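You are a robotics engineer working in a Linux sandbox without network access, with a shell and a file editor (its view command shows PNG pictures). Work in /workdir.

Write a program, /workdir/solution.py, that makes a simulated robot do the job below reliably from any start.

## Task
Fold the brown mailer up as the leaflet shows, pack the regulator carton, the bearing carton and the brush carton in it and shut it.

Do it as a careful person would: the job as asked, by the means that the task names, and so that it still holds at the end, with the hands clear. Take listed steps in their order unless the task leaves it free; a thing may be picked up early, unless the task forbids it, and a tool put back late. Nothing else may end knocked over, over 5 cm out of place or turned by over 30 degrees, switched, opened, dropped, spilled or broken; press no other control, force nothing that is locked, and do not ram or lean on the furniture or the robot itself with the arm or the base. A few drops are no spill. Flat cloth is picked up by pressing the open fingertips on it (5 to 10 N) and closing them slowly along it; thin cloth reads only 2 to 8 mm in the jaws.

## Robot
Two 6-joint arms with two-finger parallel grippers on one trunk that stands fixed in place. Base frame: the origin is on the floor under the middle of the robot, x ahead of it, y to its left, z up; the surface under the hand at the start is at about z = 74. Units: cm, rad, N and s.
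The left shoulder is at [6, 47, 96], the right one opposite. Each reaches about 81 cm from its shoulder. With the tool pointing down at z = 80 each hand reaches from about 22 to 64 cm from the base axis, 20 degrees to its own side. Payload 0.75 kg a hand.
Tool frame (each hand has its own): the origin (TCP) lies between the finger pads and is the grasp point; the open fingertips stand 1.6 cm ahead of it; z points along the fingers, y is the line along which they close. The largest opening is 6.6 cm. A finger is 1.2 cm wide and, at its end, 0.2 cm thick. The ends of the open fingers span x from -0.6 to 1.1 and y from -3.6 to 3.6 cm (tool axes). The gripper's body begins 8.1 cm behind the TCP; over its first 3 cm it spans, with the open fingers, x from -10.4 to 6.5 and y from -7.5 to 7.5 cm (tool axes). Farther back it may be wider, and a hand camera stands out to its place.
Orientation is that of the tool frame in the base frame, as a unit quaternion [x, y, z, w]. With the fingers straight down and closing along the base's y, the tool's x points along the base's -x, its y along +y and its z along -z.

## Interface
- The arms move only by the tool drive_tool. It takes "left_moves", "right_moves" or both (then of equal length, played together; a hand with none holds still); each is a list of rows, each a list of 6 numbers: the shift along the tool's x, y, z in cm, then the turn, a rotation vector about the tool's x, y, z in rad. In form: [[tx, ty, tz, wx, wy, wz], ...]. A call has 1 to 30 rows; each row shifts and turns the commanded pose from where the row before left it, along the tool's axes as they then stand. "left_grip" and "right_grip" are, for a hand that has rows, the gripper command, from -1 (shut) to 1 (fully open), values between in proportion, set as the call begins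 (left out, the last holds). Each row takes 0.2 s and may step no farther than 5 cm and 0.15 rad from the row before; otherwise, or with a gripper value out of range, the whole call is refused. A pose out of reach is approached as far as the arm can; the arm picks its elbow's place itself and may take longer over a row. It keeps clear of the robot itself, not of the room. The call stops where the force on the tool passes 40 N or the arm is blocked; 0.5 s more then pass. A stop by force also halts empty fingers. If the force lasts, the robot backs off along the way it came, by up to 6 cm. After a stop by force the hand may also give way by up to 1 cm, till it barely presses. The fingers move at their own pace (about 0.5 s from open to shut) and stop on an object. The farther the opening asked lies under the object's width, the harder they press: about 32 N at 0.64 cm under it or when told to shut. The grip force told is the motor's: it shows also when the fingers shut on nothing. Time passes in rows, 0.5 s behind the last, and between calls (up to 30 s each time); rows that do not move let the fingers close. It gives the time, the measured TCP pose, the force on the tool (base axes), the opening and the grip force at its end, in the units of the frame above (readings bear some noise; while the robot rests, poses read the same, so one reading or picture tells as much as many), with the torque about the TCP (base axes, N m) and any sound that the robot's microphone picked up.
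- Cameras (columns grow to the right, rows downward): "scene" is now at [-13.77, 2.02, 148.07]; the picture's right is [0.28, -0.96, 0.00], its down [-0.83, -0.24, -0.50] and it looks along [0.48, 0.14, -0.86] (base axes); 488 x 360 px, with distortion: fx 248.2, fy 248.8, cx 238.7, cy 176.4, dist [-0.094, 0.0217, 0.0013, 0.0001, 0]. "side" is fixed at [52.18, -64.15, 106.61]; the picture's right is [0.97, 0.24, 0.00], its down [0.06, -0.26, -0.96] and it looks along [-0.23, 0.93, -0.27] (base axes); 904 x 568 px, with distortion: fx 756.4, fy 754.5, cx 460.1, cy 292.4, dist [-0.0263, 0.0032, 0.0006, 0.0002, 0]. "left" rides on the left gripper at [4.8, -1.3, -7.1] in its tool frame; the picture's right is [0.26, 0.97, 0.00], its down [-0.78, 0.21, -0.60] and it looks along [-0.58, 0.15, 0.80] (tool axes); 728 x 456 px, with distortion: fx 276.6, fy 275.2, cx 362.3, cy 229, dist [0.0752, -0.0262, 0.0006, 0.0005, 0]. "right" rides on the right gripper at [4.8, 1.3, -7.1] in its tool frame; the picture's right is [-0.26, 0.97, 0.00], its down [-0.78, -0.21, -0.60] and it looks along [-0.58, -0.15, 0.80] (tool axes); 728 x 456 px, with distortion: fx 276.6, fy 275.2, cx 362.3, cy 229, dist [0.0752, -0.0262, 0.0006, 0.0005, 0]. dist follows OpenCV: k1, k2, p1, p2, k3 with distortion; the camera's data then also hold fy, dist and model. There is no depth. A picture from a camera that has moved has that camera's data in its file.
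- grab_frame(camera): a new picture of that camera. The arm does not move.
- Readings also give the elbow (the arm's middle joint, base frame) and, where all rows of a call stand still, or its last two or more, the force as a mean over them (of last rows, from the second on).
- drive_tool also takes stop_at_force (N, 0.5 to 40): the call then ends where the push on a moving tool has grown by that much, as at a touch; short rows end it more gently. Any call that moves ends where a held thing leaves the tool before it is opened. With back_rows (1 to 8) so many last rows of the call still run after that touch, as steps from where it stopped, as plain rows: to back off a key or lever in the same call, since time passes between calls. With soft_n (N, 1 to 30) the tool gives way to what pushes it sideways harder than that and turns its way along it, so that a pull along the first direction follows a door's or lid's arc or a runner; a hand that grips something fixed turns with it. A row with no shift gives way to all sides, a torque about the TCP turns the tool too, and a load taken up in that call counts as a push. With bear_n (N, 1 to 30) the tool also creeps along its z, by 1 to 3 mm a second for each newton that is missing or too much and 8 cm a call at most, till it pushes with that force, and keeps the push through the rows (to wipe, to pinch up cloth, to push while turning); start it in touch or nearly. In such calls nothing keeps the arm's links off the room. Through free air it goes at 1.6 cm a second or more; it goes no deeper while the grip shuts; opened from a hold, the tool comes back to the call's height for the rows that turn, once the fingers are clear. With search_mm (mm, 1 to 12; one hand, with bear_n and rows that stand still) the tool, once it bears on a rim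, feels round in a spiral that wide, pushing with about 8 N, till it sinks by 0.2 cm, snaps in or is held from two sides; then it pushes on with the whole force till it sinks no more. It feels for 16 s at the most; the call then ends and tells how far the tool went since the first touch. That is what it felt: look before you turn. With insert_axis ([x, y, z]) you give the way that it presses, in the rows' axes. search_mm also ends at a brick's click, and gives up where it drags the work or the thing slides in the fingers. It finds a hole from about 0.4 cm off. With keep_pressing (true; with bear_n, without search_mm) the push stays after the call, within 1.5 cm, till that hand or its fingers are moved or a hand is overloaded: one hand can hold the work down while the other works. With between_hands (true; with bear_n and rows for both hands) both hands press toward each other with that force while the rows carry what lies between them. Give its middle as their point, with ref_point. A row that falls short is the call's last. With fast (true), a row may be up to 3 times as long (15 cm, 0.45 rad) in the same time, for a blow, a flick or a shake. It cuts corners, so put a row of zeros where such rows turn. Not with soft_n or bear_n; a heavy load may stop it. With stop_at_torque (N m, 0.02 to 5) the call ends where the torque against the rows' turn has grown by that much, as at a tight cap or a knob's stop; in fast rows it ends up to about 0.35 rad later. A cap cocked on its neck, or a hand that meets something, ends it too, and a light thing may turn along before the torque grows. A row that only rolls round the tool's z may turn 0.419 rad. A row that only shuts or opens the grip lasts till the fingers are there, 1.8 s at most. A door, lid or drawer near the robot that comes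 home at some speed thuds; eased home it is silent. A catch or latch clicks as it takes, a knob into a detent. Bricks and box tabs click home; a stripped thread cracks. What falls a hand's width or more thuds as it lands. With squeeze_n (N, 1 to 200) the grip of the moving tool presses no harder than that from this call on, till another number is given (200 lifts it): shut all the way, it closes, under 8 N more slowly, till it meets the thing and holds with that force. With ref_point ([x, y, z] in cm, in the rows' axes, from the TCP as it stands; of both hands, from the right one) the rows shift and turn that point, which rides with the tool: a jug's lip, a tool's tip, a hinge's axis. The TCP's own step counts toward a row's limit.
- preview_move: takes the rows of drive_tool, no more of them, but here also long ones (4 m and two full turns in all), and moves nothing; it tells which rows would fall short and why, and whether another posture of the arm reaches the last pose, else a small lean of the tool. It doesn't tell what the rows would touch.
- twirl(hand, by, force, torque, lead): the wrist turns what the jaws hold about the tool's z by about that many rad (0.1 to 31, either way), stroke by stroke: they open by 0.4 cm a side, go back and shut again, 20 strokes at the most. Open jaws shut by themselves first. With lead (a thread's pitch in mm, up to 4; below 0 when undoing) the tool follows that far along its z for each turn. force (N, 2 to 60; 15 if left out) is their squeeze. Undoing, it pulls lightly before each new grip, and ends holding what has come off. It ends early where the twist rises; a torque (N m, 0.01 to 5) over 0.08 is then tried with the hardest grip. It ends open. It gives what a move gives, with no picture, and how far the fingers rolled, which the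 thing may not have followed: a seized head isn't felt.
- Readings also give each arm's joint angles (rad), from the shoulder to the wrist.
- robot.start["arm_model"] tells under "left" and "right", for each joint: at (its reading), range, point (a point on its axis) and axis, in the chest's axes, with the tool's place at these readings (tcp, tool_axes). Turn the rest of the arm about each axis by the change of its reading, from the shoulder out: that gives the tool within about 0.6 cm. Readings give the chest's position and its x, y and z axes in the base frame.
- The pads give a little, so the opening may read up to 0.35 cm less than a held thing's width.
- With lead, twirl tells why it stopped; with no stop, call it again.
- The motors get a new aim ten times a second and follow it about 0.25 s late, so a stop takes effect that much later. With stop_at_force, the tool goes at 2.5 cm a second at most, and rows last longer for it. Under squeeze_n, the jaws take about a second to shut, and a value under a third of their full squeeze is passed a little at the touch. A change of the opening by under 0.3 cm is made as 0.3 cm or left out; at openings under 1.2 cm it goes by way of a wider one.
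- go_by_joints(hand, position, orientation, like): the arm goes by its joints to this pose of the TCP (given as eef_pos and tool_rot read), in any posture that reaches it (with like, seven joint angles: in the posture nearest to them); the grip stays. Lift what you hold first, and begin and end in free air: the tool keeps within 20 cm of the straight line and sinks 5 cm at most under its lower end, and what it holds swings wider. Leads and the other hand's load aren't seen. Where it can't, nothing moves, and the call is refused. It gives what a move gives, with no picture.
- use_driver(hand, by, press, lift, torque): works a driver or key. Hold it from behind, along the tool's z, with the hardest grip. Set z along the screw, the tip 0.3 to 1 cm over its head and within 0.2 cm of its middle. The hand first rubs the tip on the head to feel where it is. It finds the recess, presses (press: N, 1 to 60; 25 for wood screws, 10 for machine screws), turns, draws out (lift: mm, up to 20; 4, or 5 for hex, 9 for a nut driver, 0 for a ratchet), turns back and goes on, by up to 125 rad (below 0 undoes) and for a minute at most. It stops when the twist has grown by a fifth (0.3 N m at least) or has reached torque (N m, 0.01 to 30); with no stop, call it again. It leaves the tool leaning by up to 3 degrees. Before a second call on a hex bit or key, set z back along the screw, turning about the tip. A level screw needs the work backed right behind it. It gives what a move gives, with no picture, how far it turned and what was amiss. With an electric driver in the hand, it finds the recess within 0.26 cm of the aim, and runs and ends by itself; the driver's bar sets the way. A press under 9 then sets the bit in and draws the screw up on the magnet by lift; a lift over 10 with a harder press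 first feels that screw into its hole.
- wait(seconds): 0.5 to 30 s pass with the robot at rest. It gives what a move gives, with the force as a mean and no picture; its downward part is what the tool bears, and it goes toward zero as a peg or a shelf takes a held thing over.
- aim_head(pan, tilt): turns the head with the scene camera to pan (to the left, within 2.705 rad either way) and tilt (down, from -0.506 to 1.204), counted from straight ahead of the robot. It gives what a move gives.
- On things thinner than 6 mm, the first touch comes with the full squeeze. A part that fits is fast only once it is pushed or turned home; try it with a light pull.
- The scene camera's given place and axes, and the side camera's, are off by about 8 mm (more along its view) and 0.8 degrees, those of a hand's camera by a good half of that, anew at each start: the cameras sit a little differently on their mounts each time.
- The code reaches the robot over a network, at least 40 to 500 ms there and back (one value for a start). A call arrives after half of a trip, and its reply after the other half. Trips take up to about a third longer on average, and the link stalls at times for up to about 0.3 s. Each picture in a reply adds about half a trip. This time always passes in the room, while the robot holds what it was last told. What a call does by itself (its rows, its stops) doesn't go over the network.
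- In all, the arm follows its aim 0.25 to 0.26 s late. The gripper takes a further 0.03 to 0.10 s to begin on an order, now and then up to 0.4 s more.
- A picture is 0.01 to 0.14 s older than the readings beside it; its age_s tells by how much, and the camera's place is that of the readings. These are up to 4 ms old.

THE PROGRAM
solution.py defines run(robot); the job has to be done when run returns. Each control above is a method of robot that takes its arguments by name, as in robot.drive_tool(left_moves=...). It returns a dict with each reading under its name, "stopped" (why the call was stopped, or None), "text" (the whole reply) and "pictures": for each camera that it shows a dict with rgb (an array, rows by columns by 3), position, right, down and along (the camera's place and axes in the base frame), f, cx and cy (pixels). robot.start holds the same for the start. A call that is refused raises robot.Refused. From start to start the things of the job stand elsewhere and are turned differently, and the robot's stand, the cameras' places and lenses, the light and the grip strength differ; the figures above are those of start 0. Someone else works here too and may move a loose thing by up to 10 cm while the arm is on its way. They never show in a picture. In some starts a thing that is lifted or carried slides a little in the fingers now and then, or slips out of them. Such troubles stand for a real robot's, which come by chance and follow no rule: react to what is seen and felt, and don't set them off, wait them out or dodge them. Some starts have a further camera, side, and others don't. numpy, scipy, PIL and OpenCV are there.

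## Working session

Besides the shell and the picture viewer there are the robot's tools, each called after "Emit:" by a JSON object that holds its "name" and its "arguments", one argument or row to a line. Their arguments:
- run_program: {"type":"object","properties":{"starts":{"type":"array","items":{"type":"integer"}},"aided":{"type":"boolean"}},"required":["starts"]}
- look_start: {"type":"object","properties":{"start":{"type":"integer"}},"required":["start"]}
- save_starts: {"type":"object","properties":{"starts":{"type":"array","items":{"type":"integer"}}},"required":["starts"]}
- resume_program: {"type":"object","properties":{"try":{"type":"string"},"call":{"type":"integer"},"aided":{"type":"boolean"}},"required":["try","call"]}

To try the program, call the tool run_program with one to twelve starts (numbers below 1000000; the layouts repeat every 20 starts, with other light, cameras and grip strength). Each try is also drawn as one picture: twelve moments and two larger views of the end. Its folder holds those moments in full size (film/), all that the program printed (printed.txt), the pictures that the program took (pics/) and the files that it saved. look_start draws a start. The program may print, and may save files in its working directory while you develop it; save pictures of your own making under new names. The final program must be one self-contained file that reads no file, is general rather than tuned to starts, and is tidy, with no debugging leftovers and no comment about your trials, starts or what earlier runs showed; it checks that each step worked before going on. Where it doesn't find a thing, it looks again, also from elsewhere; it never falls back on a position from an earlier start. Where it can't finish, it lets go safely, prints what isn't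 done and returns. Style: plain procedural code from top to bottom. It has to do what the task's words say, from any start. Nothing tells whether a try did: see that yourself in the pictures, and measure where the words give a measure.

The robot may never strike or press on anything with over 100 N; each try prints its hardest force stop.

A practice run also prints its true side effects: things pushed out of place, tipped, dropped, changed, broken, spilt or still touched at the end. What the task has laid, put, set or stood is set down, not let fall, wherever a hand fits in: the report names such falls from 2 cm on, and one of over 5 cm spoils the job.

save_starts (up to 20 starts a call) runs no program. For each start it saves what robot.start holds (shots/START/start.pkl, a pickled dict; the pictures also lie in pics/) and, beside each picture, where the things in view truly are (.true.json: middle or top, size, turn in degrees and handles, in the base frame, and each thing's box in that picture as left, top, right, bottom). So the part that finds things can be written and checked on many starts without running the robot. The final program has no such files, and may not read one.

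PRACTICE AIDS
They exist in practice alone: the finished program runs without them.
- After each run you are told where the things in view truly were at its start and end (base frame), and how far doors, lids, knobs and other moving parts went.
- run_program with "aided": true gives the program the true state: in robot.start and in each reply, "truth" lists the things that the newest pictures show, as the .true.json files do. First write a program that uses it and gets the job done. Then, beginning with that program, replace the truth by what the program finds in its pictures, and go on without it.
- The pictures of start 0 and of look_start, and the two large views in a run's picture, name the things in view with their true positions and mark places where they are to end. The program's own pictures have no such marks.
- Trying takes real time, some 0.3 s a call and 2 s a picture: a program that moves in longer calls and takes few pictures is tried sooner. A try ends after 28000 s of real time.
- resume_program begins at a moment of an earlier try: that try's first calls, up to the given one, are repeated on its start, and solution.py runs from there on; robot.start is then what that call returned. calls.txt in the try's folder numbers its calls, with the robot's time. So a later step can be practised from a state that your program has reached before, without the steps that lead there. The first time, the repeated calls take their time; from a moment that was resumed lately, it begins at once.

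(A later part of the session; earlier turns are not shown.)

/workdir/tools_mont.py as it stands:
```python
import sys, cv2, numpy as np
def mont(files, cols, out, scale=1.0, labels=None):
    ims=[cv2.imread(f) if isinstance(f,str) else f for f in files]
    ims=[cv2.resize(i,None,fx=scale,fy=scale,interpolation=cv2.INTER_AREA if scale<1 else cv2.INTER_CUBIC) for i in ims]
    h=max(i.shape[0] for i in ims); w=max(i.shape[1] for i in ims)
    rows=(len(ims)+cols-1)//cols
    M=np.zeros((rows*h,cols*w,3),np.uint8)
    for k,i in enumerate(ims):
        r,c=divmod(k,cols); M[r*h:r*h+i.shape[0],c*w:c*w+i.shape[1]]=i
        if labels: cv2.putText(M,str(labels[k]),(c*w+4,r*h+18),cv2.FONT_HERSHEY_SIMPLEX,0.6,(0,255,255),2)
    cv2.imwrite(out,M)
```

View /workdir/tmp/a.png

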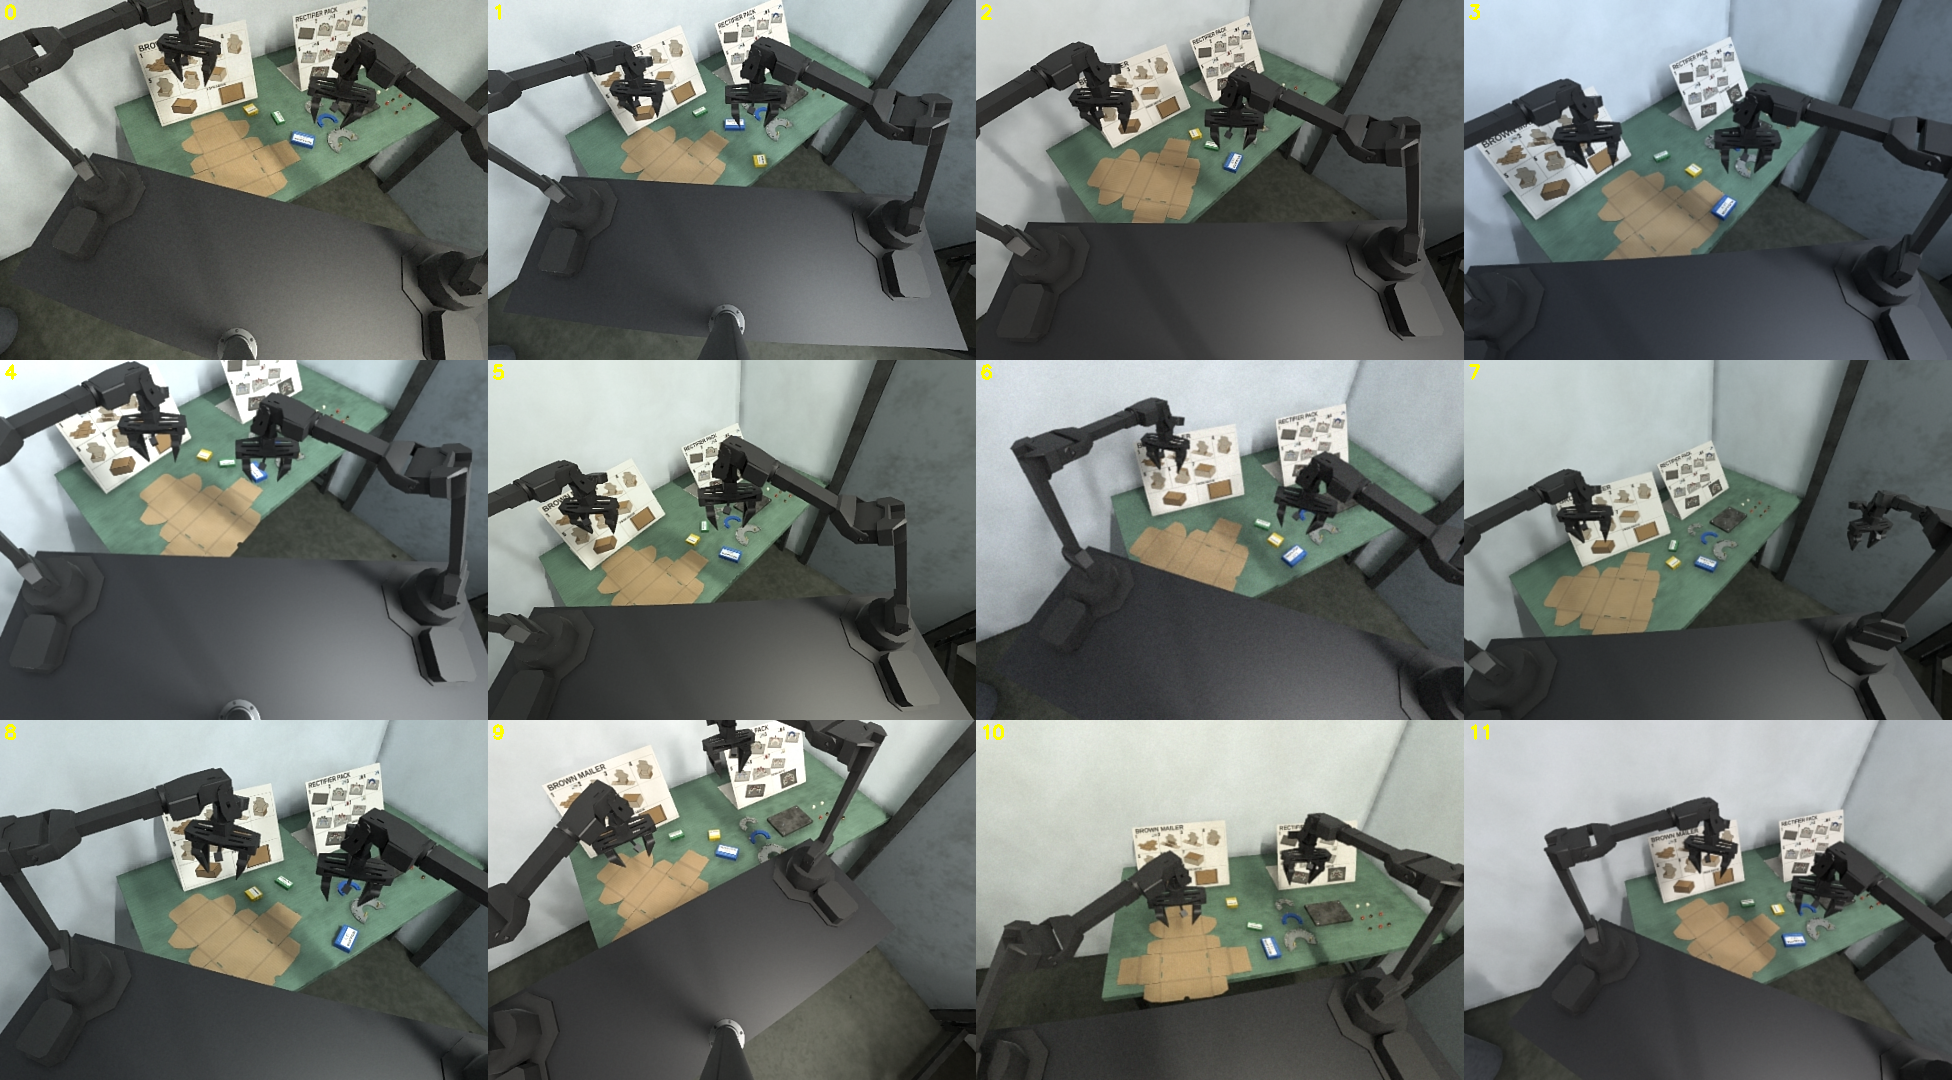

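View /workdir/tmp/c.png

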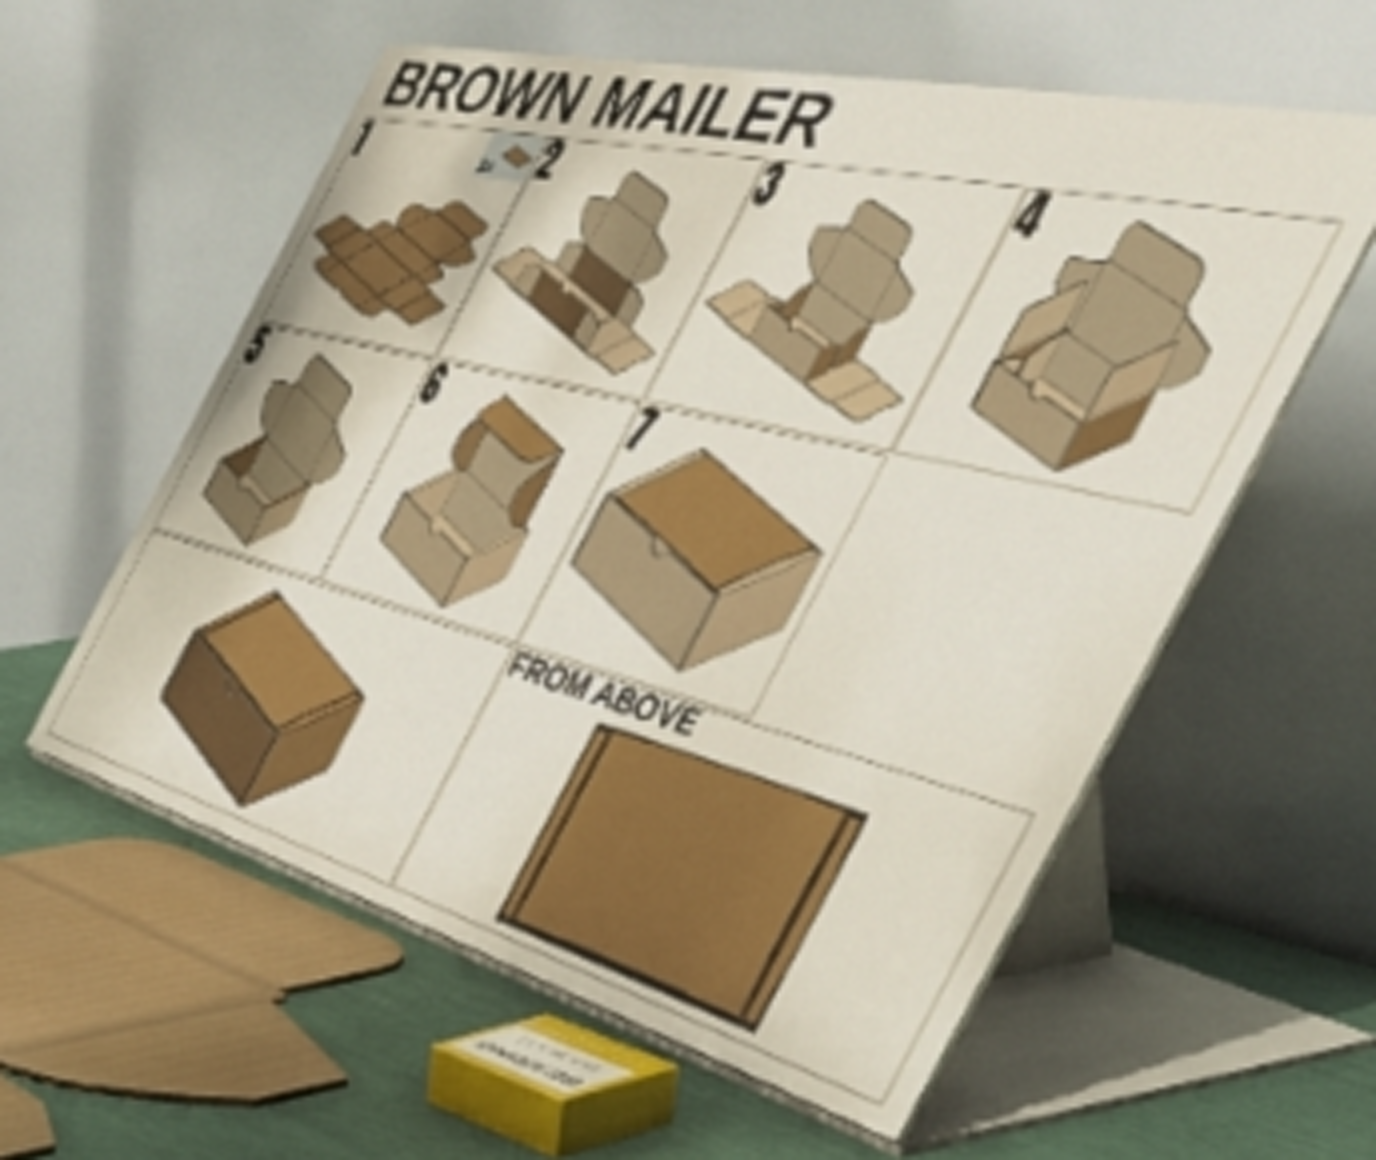

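```bash
cd /workdir; python3 - <<'E'
import json,glob,pickle,numpy as np,collections
acc=collections.defaultdict(lambda:collections.defaultdict(list))
others=set()
for s in range(20):
    T={}
    for f in glob.glob(f'shots/{s}/pics/*.true.json'):
        for t in json.load(open(f))['things']: T[t['name']]=t
    m=T['brown mailer']; c=np.array(m['centre']); 
    # refine yaw from far points
    a=np.radians(m['yaw'])
    if 'brown mailer tuck flap' in T:
        d=np.array(T['brown mailer tuck flap']['centre'])-c
        a=np.arctan2(d[1],d[0])-np.pi/2
    R=np.array([[np.cos(a),np.sin(a),0],[-np.sin(a),np.cos(a),0],[0,0,1]])
    for n,t in T.items():
        if n.startswith('brown mailer '):
            for k in ('centre','pivot','top'):
                if k in t: acc[n][k].append(R@(np.array(t[k])-c))
            if 'handles' in t: acc[n]['handle'].append(R@(np.array(t['handles'][0])-c))
            if 'axis' in t: acc[n]['axis'].append(R@np.array(t['axis']))
            if 'shut_open' in t: acc[n]['so'].append(t['shut_open'])
        else: others.add(n)
for n in sorted(acc):
    print(n[13:],len(acc[n].get('centre',[])),{k:np.round(np.mean(v,0),2).tolist() for k,v in acc[n].items()})
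print(others)
E
```

```text
back wall 20 {'centre': [-0.01, 9.12, 0.0], 'pivot': [-0.01, 5.65, 0.0], 'axis': [1.0, 0.0, 0.0], 'so': [90.0, 0.0]}
front wall 16 {'centre': [-0.02, -9.07, 0.0], 'pivot': [-0.03, -5.64, 0.0], 'axis': [-1.0, -0.0, 0.0], 'so': [90.0, 0.0]}
inside 0 {'top': [-0.01, 0.41, 0.2]}
left back ear 18 {'centre': [-11.02, 8.97, 0.0], 'pivot': [-8.51, 9.18, 0.0], 'handle': [-12.95, 8.58, 0.0], 'axis': [-0.0, 1.0, 0.0], 'so': [90.0, 0.0]}
left front ear 6 {'centre': [-11.04, -8.97, 0.0], 'pivot': [-8.53, -9.17, 0.0], 'handle': [-13.0, -8.55, 0.0], 'axis': [0.0, 1.0, 0.0], 'so': [90.0, 0.0]}
left inner wall 1 {'centre': [-19.81, -0.12, 0.0], 'pivot': [-16.43, -0.12, 0.0], 'handle': [-22.45, -0.17, 0.0], 'axis': [-0.01, 1.0, 0.0], 'so': [90.0, 0.0]}
left lid wing 11 {'centre': [-10.28, 18.03, 0.0], 'pivot': [-7.73, 17.89, 0.0], 'handle': [-12.91, 19.11, 0.0], 'axis': [-0.0, 1.0, 0.0], 'so': [90.0, 0.0]}
left outer wall 16 {'centre': [-12.31, 0.02, 0.0], 'pivot': [-8.84, 0.01, 0.0], 'axis': [-0.0, 1.0, 0.0], 'so': [90.0, 0.0]}
left wall top 9 {'centre': [-16.11, 0.05, 0.0], 'pivot': [-15.76, 0.06, 0.0], 'axis': [0.0, 1.0, 0.0], 'so': [90.0, 0.0]}
lid 17 {'centre': [-0.0, 18.06, 0.0], 'pivot': [-0.01, 12.55, 0.0], 'axis': [1.0, 0.0, 0.0], 'so': [90.0, 0.0]}
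right back ear 15 {'centre': [11.01, 8.97, 0.0], 'pivot': [8.47, 9.18, 0.0], 'handle': [12.93, 8.58, 0.0], 'axis': [0.0, -1.0, 0.0], 'so': [90.0, 0.0]}
right front ear 19 {'centre': [10.99, -8.96, 0.0], 'pivot': [8.48, -9.18, 0.0], 'handle': [12.93, -8.57, 0.0], 'axis': [0.0, -1.0, 0.0], 'so': [90.0, 0.0]}
right inner wall 14 {'centre': [19.79, 0.0, 0.0], 'pivot': [16.4, 0.01, 0.0], 'handle': [22.43, -0.01, 0.0], 'axis': [0.0, -1.0, 0.0], 'so': [90.0, 0.0]}
right lid wing 6 {'centre': [10.23, 18.06, 0.0], 'pivot': [7.69, 17.91, 0.0], 'handle': [12.87, 19.13, 0.0], 'axis': [0.0, -1.0, 0.0], 'so': [90.0, 0.0]}
right outer wall 19 {'centre': [12.29, -0.0, 0.0], 'pivot': [8.82, 0.01, 0.0], 'axis': [0.0, -1.0, 0.0], 'so': [90.0, 0.0]}
right wall top 16 {'centre': [16.08, 0.0, 0.0], 'pivot': [15.72, -0.0, 0.0], 'axis': [0.0, -1.0, 0.0], 'so': [90.0, 0.0]}
tuck flap 6 {'centre': [0.0, 26.61, 0.0], 'pivot': [0.0, 23.51, 0.0], 'handle': [-0.01, 28.93, 0.0], 'axis': [1.0, 0.0, 0.0], 'so': [90.0, 0.0]}
{'brown mailer', 'brush carton', 'regulator carton', 'small heat sink', 'large heat sink', 'mailer leaflet', 'lead frame', 'bearing carton'}
```

View /workdir/tmp/b.png

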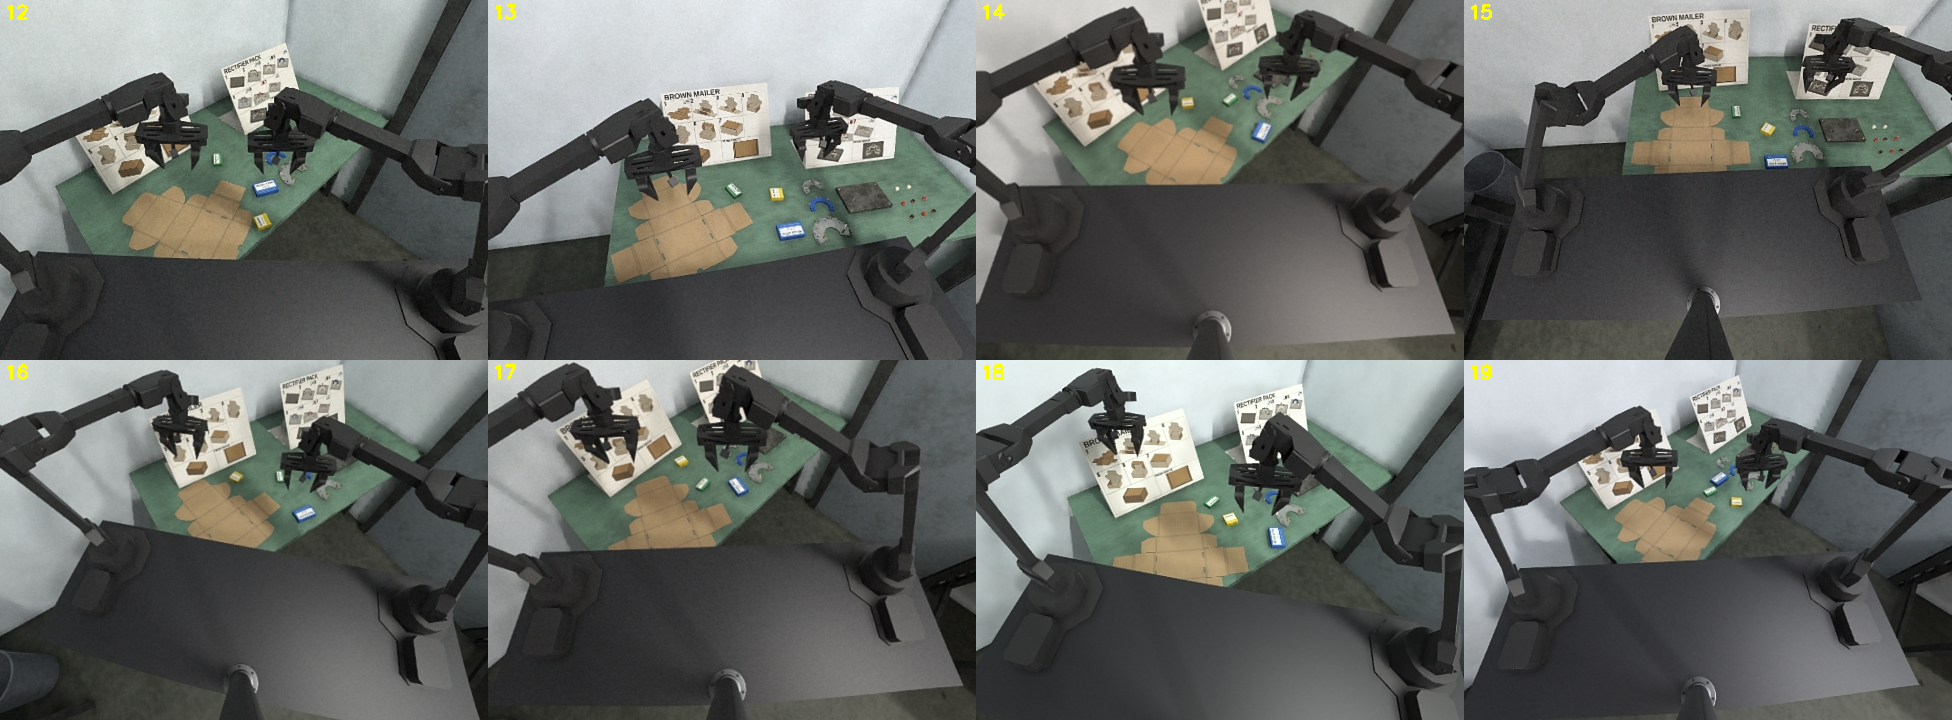

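```bash
cd /workdir; cat > dev.py <<'E'
import json,glob,pickle,numpy as np,cv2
from tools_mont import mont
def project(cam,P):
    P=np.asarray(P,float)-np.asarray(cam['position'])
    x=P@np.asarray(cam['right']); y=P@np.asarray(cam['down']); z=P@np.asarray(cam['along'])
    z=np.where(z>1e-3,z,np.nan)
    x=x/z;y=y/z;r2=x*x+y*y
    k1,k2,p1,p2,k3=cam['dist']
    r2=np.where(r2<2.9,r2,np.nan)
    g=1+k1*r2+k2*r2*r2+k3*r2**3
    xd=x*g+2*p1*x*y+p2*(r2+2*x*x); yd=y*g+p1*(r2+2*y*y)+2*p2*x*y
    return np.stack([cam['f']*xd+cam['cx'],cam['fy']*yd+cam['cy']],-1)
def loadcam(png):
    c=json.load(open(png[:-4]+'.json')); c['rgb']=cv2.imread(png)[:,:,::-1].copy(); return c
def truth(s):
    T={}
    for f in glob.glob(f'shots/{s}/pics/*.true.json'):
        for t in json.load(open(f))['things']: T[t['name']]=t
    return T
def start(s): return pickle.load(open(f'shots/{s}/start.pkl','rb'))
def warp(cam,G):
    uv=np.nan_to_num(project(cam,G),nan=-10).astype(np.float32)
    return cv2.remap(cam['rgb'],uv[...,0],uv[...,1],cv2.INTER_LINEAR)
E
python3 - <<'E'
from dev import *
ims=[]
for s in range(20):
    d=start(s); T=truth(s)
    k=4
    xs=np.arange(85,-5,-1/k); ys=np.arange(65,-55,-1/k)
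    G=np.stack([*np.meshgrid(xs,ys,indexing='ij'),np.full((len(xs),len(ys)),74.2)],-1)
    a=warp(d['pictures']['scene'],G); b=warp(d['pictures']['side'],G)
    dark=(a.max(-1)<90)&(a[...,1].astype(int)-a[...,0]<8)&(b.max(-1)>0)
    a[dark]=b[dark]
    im=a[:,:,::-1].copy()
    px=lambda x,y:(int((65-y)*k),int((85-x)*k))
    for y in (47,-47):
        cv2.circle(im,px(6,y),60*k,(0,0,255),1); cv2.circle(im,px(6,y),74*k,(255,0,255),1);cv2.circle(im,px(6,y),3,(0,0,255),-1)
    ims.append(im)
mont(ims,4,'tmp/a.png',labels=list(range(20)))
E
```

```text
(no output)
```

View /workdir/tmp/a.png

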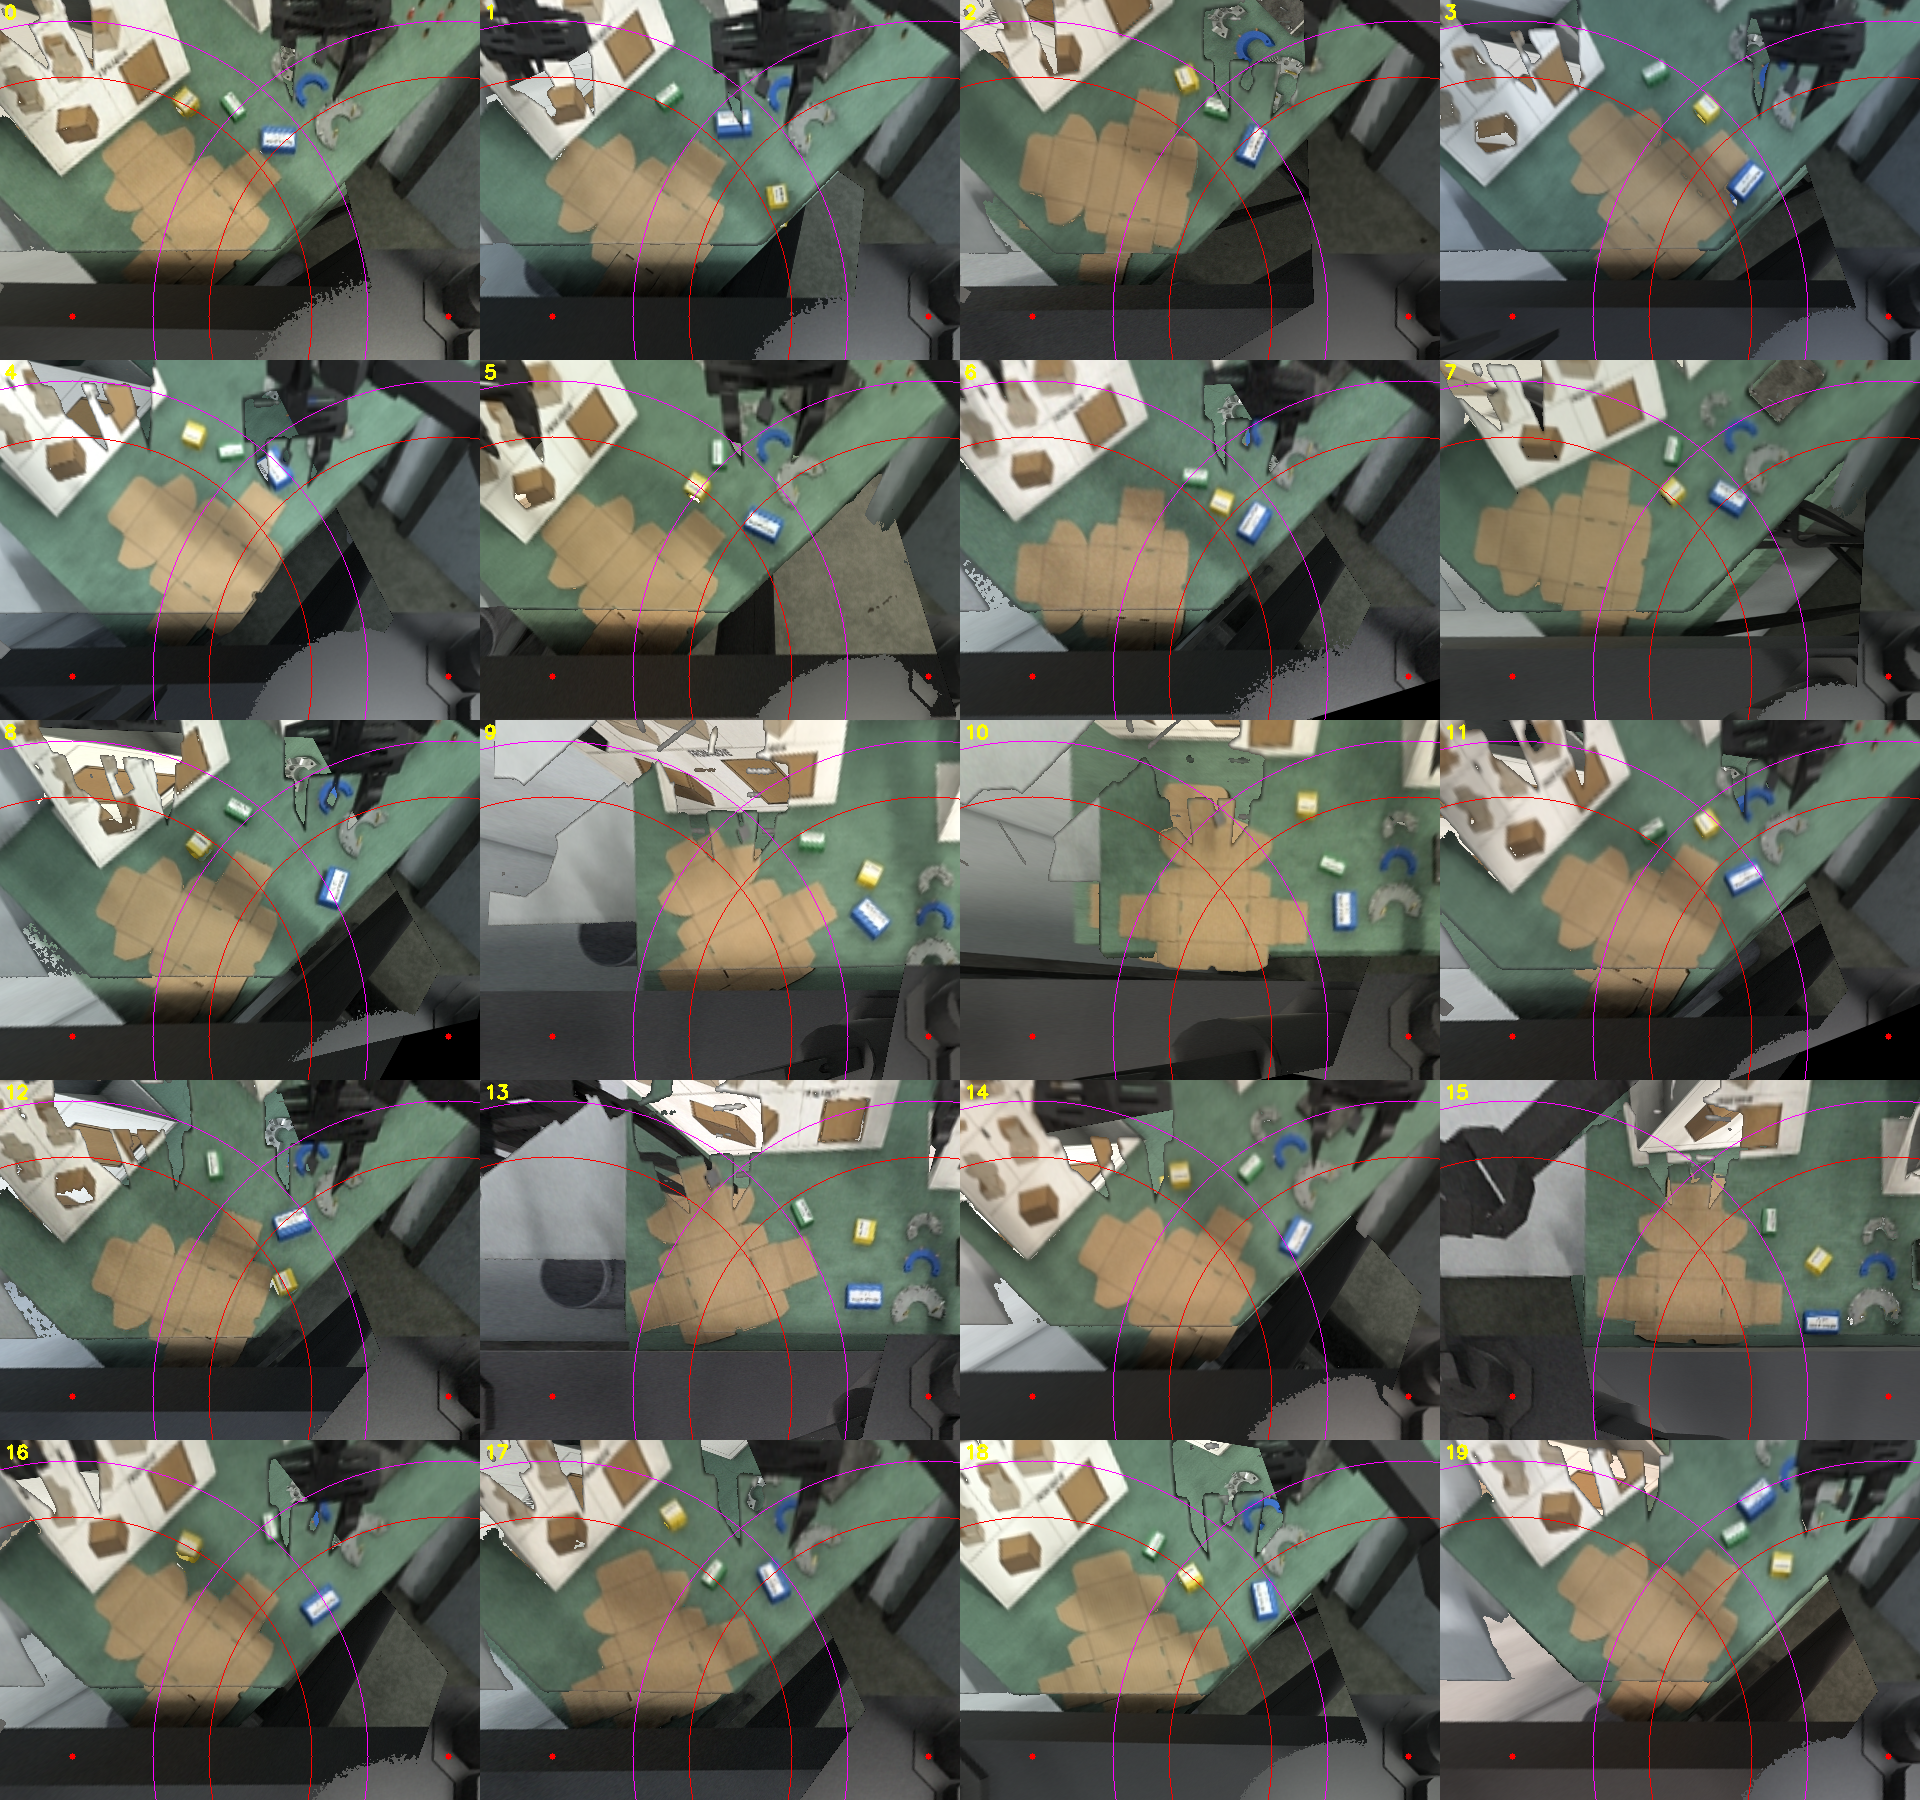

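```bash
cd /workdir; cat > solution.py <<'E'
import numpy as np, time, os
from scipy.spatial.transform import Rotation as Rot
def pose(r,h): return np.array(r[h+'_eef_pos']), Rot.from_quat(r[h+'_tool_rot']).as_matrix()
def rows(p0,R0,p1,R1,step=3.0,ang=0.12):
    w=Rot.from_matrix(R0.T@R1).as_rotvec()
    n=int(max(1,np.ceil(np.linalg.norm(p1-p0)/step),np.ceil(np.linalg.norm(w)/ang)))
    out=[];R=R0
    for i in range(n):
        out.append([*(R.T@(p1-p0)/n),*(w/n)]); R=R@Rot.from_rotvec(w/n).as_matrix()
    return [[float(x) for x in r] for r in out]
def run(robot):
    print(os.getcwd(), os.path.exists('/workdir/dev.py'))
    r=robot.start
    t=time.time()
    D=np.diag([-1.,1,-1])
    p,R=pose(r,'left')
    r=robot.drive_tool(left_moves=[[0]*6]*2,left_grip=-1)
    print(time.time()-t, r['text'], list(r.keys()), list(r['pictures'])); t=time.time()
    cp,cR=p,R
    for tp in ([30,10,100],[30,10,90],[30,10,100],[30,10,90],[30,10,90],[30,10,90],[30,10,80],[30,10,81],[30,10,82],[30,11,82],[30,12,82],[30,11,82]):
        tp=np.array(tp,float)
        r=robot.drive_tool(left_moves=rows(cp,cR,tp,D)); cp,cR=tp,D
        p,R=pose(r,'left')
        print(round(time.time()-t,2),r['time'],tp,p-tp,np.degrees(Rot.from_matrix(R@D.T).as_rotvec()).round(2),r['left_contact_force'],r['stopped'],list(r['pictures'])); t=time.time()
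    for c in ('left','side','scene'):
        r=robot.grab_frame(camera=c); print(round(time.time()-t,2),r['text'],list(r)); t=time.time()
    r=robot.drive_tool(left_moves=[[0,0,0.5,0,0,0]]*24,stop_at_force=6)
    print(r['text'])
    r=robot.drive_tool(left_moves=[[0,0,0,0,0,0]]*3)
    print(r['text'])
    for c in ('left','side'):
        r=robot.grab_frame(camera=c)
    r=robot.drive_tool(left_moves=[[0,0,-2,0,0,0]]*2)
    print(r['text'])
    print(robot.preview_move(left_moves=[[0,-40,0,0,0,0]])['text'])
    print(robot.preview_move(left_moves=[[30,0,0,0,0,0]])['text'])
E
```

```text
(no output)
```

Emit:
{"name": "run_program", "arguments": {
  "starts": [10],
  "aided": true
}}

```text
start 10: the program ran to its end; ended at 20 s after 23 calls; force stops 0; side effects: none; picture: runs/002_start10/film.png
truly, at the start (base frame, cm): brown mailer middle [35.5, 1.3, 74.1], turned -93.0 degrees; regulator carton middle [36.8, -30.8, 75.0], turned 1.0 degrees; brown mailer inside top [35.9, 1.3, 74.3], turned -93.0 degrees; bearing carton middle [62.8, -21.8, 74.8], turned 87.0 degrees; brush carton middle [48.1, -28.0, 74.8], turned 67.0 degrees; brown mailer front wall middle [26.4, 1.7, 74.1], turned to -0.0 degrees (shut 90.0, open 0.0); brown mailer back wall middle [44.6, 0.9, 74.1], turned to -0.0 degrees (shut 90.0, open 0.0); brown mailer right outer wall middle [34.9, -10.9, 74.1], turned to -0.0 degrees (shut 90.0, open 0.0); brown mailer left outer wall middle [36.0, 13.6, 74.1], turned to -0.0 degrees (shut 90.0, open 0.0); large heat sink middle [39.2, -43.3, 75.4], turned -84.0 degrees; brown mailer right front ear middle [26.0, -9.3, 74.1], turned to -0.0 degrees (shut 90.0, open 0.0); brown mailer right back ear middle [43.9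, -10.1, 74.1], turned to 0.0 degrees (shut 90.0, open 0.0); brown mailer left front ear middle [27.0, 12.7, 74.1], turned to -0.0 degrees (shut 90.0, open 0.0); lead frame middle [49.9, -44.6, 74.4], turned -98.0 degrees; brown mailer left back ear middle [44.9, 11.9, 74.1], turned to 0.0 degrees (shut 90.0, open 0.0); brown mailer right wall top middle [34.8, -14.7, 74.1], turned to 0.0 degrees (shut 90.0, open 0.0)
truly, at the end (base frame, cm): brown mailer middle [35.5, 1.4, 74.2], turned -93.0 degrees; regulator carton middle [36.8, -30.8, 75.0], turned 1.0 degrees; brown mailer inside top [35.9, 1.3, 74.3], turned -93.0 degrees; bearing carton middle [62.8, -21.8, 74.8], turned 87.0 degrees; brush carton middle [48.1, -28.0, 74.8], turned 67.0 degrees; brown mailer left front ear middle [27.0, 12.8, 74.2], turned to 0.0 degrees (shut 90.0, open 0.0); brown mailer left outer wall middle [36.0, 13.6, 74.2], turned to 0.0 degrees (shut 90.0, open 0.0); brown mailer left wall top middle [36.2, 17.4, 74.2], turned to -0.0 degrees (shut 90.0, open 0.0); brown mailer front wall middle [26.4, 1.8, 74.2], turned to 0.0 degrees (shut 90.0, open 0.0); brown mailer left inner wall middle [36.3, 21.1, 74.2], turned to -0.0 degrees (shut 90.0, open 0.0); brown mailer left back ear middle [44.9, 12.0, 74.2], turned to 0.0 degrees (shut 90.0, open 0.0); brown mailer back wall middle [44.6, 0.9, 74.2], turned to -0.0 degrees (shut 90.0, open 0.0); brown mailer right front ear middle [26.0, -9.2, 74.2], turned to 0.0 degrees (shut 90.0, open 0.0); brown mailer right outer wall middle [34.9, -10.9, 74.2], turned to -0.0 degrees (shut 90.0, open 0.0); brown mailer left lid wing middle [53.9, 10.8, 74.2], turned to 0.0 degrees (shut 90.0, open 0.0); brown mailer right back ear middle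 [43.9, -10.0, 74.2], turned to -0.0 degrees (shut 90.0, open 0.0)
truly, parts that move: brown mailer front wall turns from 90 (shut) to 0 (open) degrees: -0 at the start, -0 to -0 on the way, 0 at the end; brown mailer back wall turns from 90 (shut) to 0 (open) degrees: -0 at the start, -0 to -0 on the way, -0 at the end; brown mailer right outer wall turns from 90 (shut) to 0 (open) degrees: -0 at the start, -0 to -0 on the way, -0 at the end; brown mailer left outer wall turns from 90 (shut) to 0 (open) degrees: -0 at the start, -0 to -0 on the way, 0 at the end; brown mailer right front ear turns from 90 (shut) to 0 (open) degrees: -0 at the start, -0 to -0 on the way, 0 at the end; brown mailer right back ear turns from 90 (shut) to 0 (open) degrees: 0 at the start, 0 to 0 on the way, -0 at the end; brown mailer left front ear turns from 90 (shut) to 0 (open) degrees: -0 at the start, -0 to -0 on the way, 0 at the end; brown mailer left back ear turns from 90 (shut) to 0 (open) degrees: 0 at the start, 0 to 0 on the way, 0 at the end
ight_finger_force: 0.0
right_joint angles: [0.222, 0.103, 0.0, 1.602, -0.002, 1.452, 0.22]
right_elbow: [14.8, -45.01, 125.19]
left joints allow a turn about the tool's z of: [4.014, -2.094]
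chest position: [0.01, 0.01, 95.99]
chest axes: [[1.0, 0.0, 0.0], [0.0, 1.0, 0.0], [0.0, 0.0, 1.0]]
head pan, tilt: [-0.164, 0.752]
stopped in row 16 (left hand): the force on the tool changed by as much as was asked; the commanded pose now lies on the row's line, as far along as the tool got
time: 18.6
left_eef_pos: [30.24, 10.65, 75.93]
left_tool_rot: [-0.001, 1.0, -0.005, 0.003]
left_contact_force: [2.8, -3.5, 1.1]
left_mean force: [1.89, -2.35, 0.93]
left_moment: [0.03, 0.03, 0.01]
left_grip_width: 0.0
left_finger_force: 20.3
left_joint angles: [0.983, 0.616, 0.0, 1.738, 0.002, 0.777, 0.981]
left_elbow: [18.31, 28.6, 117.09]
right_eef_pos: [43.51, -38.56, 101.27]
right_tool_rot: [-0.001, 1.0, -0.003, -0.006]
right_contact_force: [0.6, 0.7, 0.2]
right_mean force: [0.25, -0.1, 0.32]
right_moment: [-0.03, 0.04, 0.0]
right_grip_width: 6.6
right_finger_force: 0.2
right_joint angles: [0.222, 0.103, 0.0, 1.602, -0.002, 1.452, 0.22]
right_elbow: [14.8, -45.01, 125.19]
left joints allow a turn about the tool's z of: [4.014, -2.094]
chest position: [0.01, 0.01, 95.99]
chest axes: [[1.0, 0.0, 0.0], [0.0, 1.0, 0.0], [0.0, 0.0, 1.0]]
head pan, tilt: [-0.164, 0.752]
time: 19.8
left_eef_pos: [29.92, 11.15, 78.95]
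left_tool_rot: [-0.001, 1.0, 0.004, -0.004]
left_contact_force: [0.1, -0.9, -1.8]
left_moment: [-0.09, -0.04, 0.01]
left_grip_width: 0.0
left_finger_force: 20.2
left_joint angles: [0.983, 0.545, 0.0, 1.74, 0.002, 0.869, 0.983]
left_elbow: [17.48, 29.82, 118.6]
right_eef_pos: [43.51, -38.56, 101.27]
right_tool_rot: [-0.001, 1.0, -0.003, -0.006]
right_contact_force: [0.1, -0.7, 1.5]
right_moment: [-0.02, 0.02, 0.01]
right_grip_width: 6.6
right_finger_force: 0.1
right_joint angles: [0.222, 0.103, 0.0, 1.602, -0.002, 1.45, 0.22]
right_elbow: [14.8, -45.01, 125.19]
left joints allow a turn about the tool's z of: [4.014, -2.094]
chest position: [0.01, 0.01, 95.99]
chest axes: [[1.0, 0.0, 0.0], [0.0, 1.0, 0.0], [0.0, 0.0, 1.0]]
head pan, tilt: [-0.164, 0.752]
left hand would fall short: row 1 (row 1: joint 2 at its end (1 is at the shoulder); short by 20.9 cm and 0.0 rad; no clear posture reaches the last pose from here)
left hand would fall short: row 1 (row 1: the arm would meet the robot's body; short by 19.1 cm and 0.0 rad; no clear posture reaches the last pose from here)
```

```bash
cd /workdir; ls -R runs | head -60; cat runs/002_start10/printed.txt | grep -v '^right_\|^chest\|^head' | head -90; cat runs/002_start10/calls.txt | cut -c1-200 | head -30
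```

```text
runs:
002_start10

runs/002_start10:
calls.txt
film
film.png
pics
printed.txt
solution.py

runs/002_start10/film:
00_0s.png
01_0s.png
02_5s.png
03_5s.png
04_10s.png
05_10s.png
06_14s.png
07_14s.png
08_19s.png
09_19s.png
10_20s.png
11_20s.png

runs/002_start10/pics:
000_left.json
000_left.png
000_right.json
000_right.png
000_scene.json
000_scene.png
000_side.json
000_side.png
016_left.json
016_left.png
017_side.json
017_side.png
018_scene.json
018_scene.png
021_left.json
021_left.png
022_side.json
022_side.png
/workdir/runs/002_start10 True
1.578845739364624 time: 1.4
left_eef_pos: [35.1, 1.15, 98.47]
left_tool_rot: [0.003, 1.0, 0.01, -0.006]
left_contact_force: [1.1, -0.8, 1.0]
left_mean force: [-1.77, 2.87, -1.04]
left_moment: [0.03, 0.06, -0.02]
left_grip_width: 0.0
left_finger_force: 19.8
left_joint angles: [1.005, 0.773, 0.0, 0.625, 0.0, 1.766, 0.998]
left_elbow: [19.51, 25.69, 113.3]
left joints allow a turn about the tool's z of: [4.014, -1.92]
1.33 2.7 [ 30.  10. 100.] [ 0.23 -0.11 -0.47] [0.57 0.46 0.34] [3.1, -3.8, 1.4] None []
1.65 4.1 [30. 10. 90.] [ 0.15 -0.04  0.78] [-0.69 -0.46  0.23] [0.1, 0.1, 1.1] None []
1.49 5.5 [ 30.  10. 100.] [-0.09  0.28 -0.75] [0.92 0.69 0.23] [1.0, 0.0, -1.8] None []
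1.64 6.8 [30. 10. 90.] [ 0.31 -0.42  0.76] [-0.69 -0.46  0.23] [0.4, -1.0, 1.4] None []
0.74 7.6 [30. 10. 90.] [ 0.3  -0.43  0.63] [-0.69 -0.46  0.23] [0.7, -0.1, 1.9] None []
0.76 8.3 [30. 10. 90.] [ 0.29 -0.42  0.61] [-0.69 -0.46  0.23] [-0.5, -0.9, 1.9] None []
1.13 9.7 [30. 10. 80.] [ 0.21 -0.3   0.77] [-0.69 -0.46  0.23] [1.0, -1.0, 0.7] None []
0.6 10.5 [30. 10. 81.] [ 0.03 -0.02 -0.25] [0.11 0.11 0.23] [-0.5, -1.0, -2.1] None []
1.33 11.2 [30. 10. 82.] [-0.18  0.33 -0.81] [1.03 0.69 0.23] [-0.1, 0.5, -1.9] None []
0.8 12.0 [30. 11. 82.] [-0.07 -0.09 -0.4 ] [0.57 0.34 0.23] [2.5, -4.1, -1.6] None []
0.62 12.7 [30. 12. 82.] [ 0.06 -0.03 -0.43] [0.46 0.34 0.23] [2.0, -4.1, -1.1] None []
0.64 13.5 [30. 11. 82.] [-0.01  0.24  0.06] [0.   0.11 0.  ] [-1.5, 2.6, -0.3] None []
1.18 taken ['stopped', 'text', 'taken', 'truth', 'pictures']
1.39 taken ['stopped', 'text', 'taken', 'truth', 'pictures']
0.59 taken ['stopped', 'text', 'taken', 'truth', 'pictures']
time: 17.5
left_eef_pos: [30.24, 10.64, 75.93]
left_tool_rot: [-0.001, 1.0, -0.005, 0.003]
left_contact_force: [-0.2, 0.3, 0.1]
left_moment: [-0.07, -0.04, -0.02]
left_grip_width: 0.0
left_finger_force: 19.9
left_joint angles: [0.983, 0.616, 0.0, 1.738, 0.002, 0.777, 0.981]
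left_elbow: [18.3, 28.52, 117.09]
left joints allow a turn about the tool's z of: [4.014, -2.094]
stopped in row 16 (left hand): the force on the tool changed by as much as was asked; the commanded pose now lies on the row's line, as far along as the tool got
time: 18.6
left_eef_pos: [30.24, 10.65, 75.93]
left_tool_rot: [-0.001, 1.0, -0.005, 0.003]
left_contact_force: [2.8, -3.5, 1.1]
left_mean force: [1.89, -2.35, 0.93]
left_moment: [0.03, 0.03, 0.01]
left_grip_width: 0.0
left_finger_force: 20.3
left_joint angles: [0.983, 0.616, 0.0, 1.738, 0.002, 0.777, 0.981]
left_elbow: [18.31, 28.6, 117.09]
left joints allow a turn about the tool's z of: [4.014, -2.094]
time: 19.8
left_eef_pos: [29.92, 11.15, 78.95]
left_tool_rot: [-0.001, 1.0, 0.004, -0.004]
left_contact_force: [0.1, -0.9, -1.8]
left_moment: [-0.09, -0.04, 0.01]
left_grip_width: 0.0
left_finger_force: 20.2
left_joint angles: [0.983, 0.545, 0.0, 1.74, 0.002, 0.869, 0.983]
left_elbow: [17.48, 29.82, 118.6]
left joints allow a turn about the tool's z of: [4.014, -2.094]
left hand would fall short: row 1 (row 1: joint 2 at its end (1 is at the shoulder); short by 20.9 cm and 0.0 rad; no clear posture reaches the last pose from here)
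left hand would fall short: row 1 (row 1: the arm would meet the robot's body; short by 19.1 cm and 0.0 rad; no clear posture reaches the last pose from here)
1 1.4 s drive_tool
2 2.7 s drive_tool
3 4.1 s drive_tool
4 5.5 s drive_tool
5 6.8 s drive_tool
6 7.6 s drive_tool
7 8.3 s drive_tool
8 9.7 s drive_tool
9 10.5 s drive_tool
10 11.2 s drive_tool
11 12.0 s drive_tool
12 12.7 s drive_tool
13 13.5 s drive_tool
14 13.5 s grab_frame
15 13.6 s grab_frame
16 13.7 s grab_frame
17 17.5 s drive_tool
18 18.6 s drive_tool
19 18.7 s grab_frame
20 18.7 s grab_frame
21 19.8 s drive_tool
22 19.8 s preview_move
23 19.8 s preview_move
```

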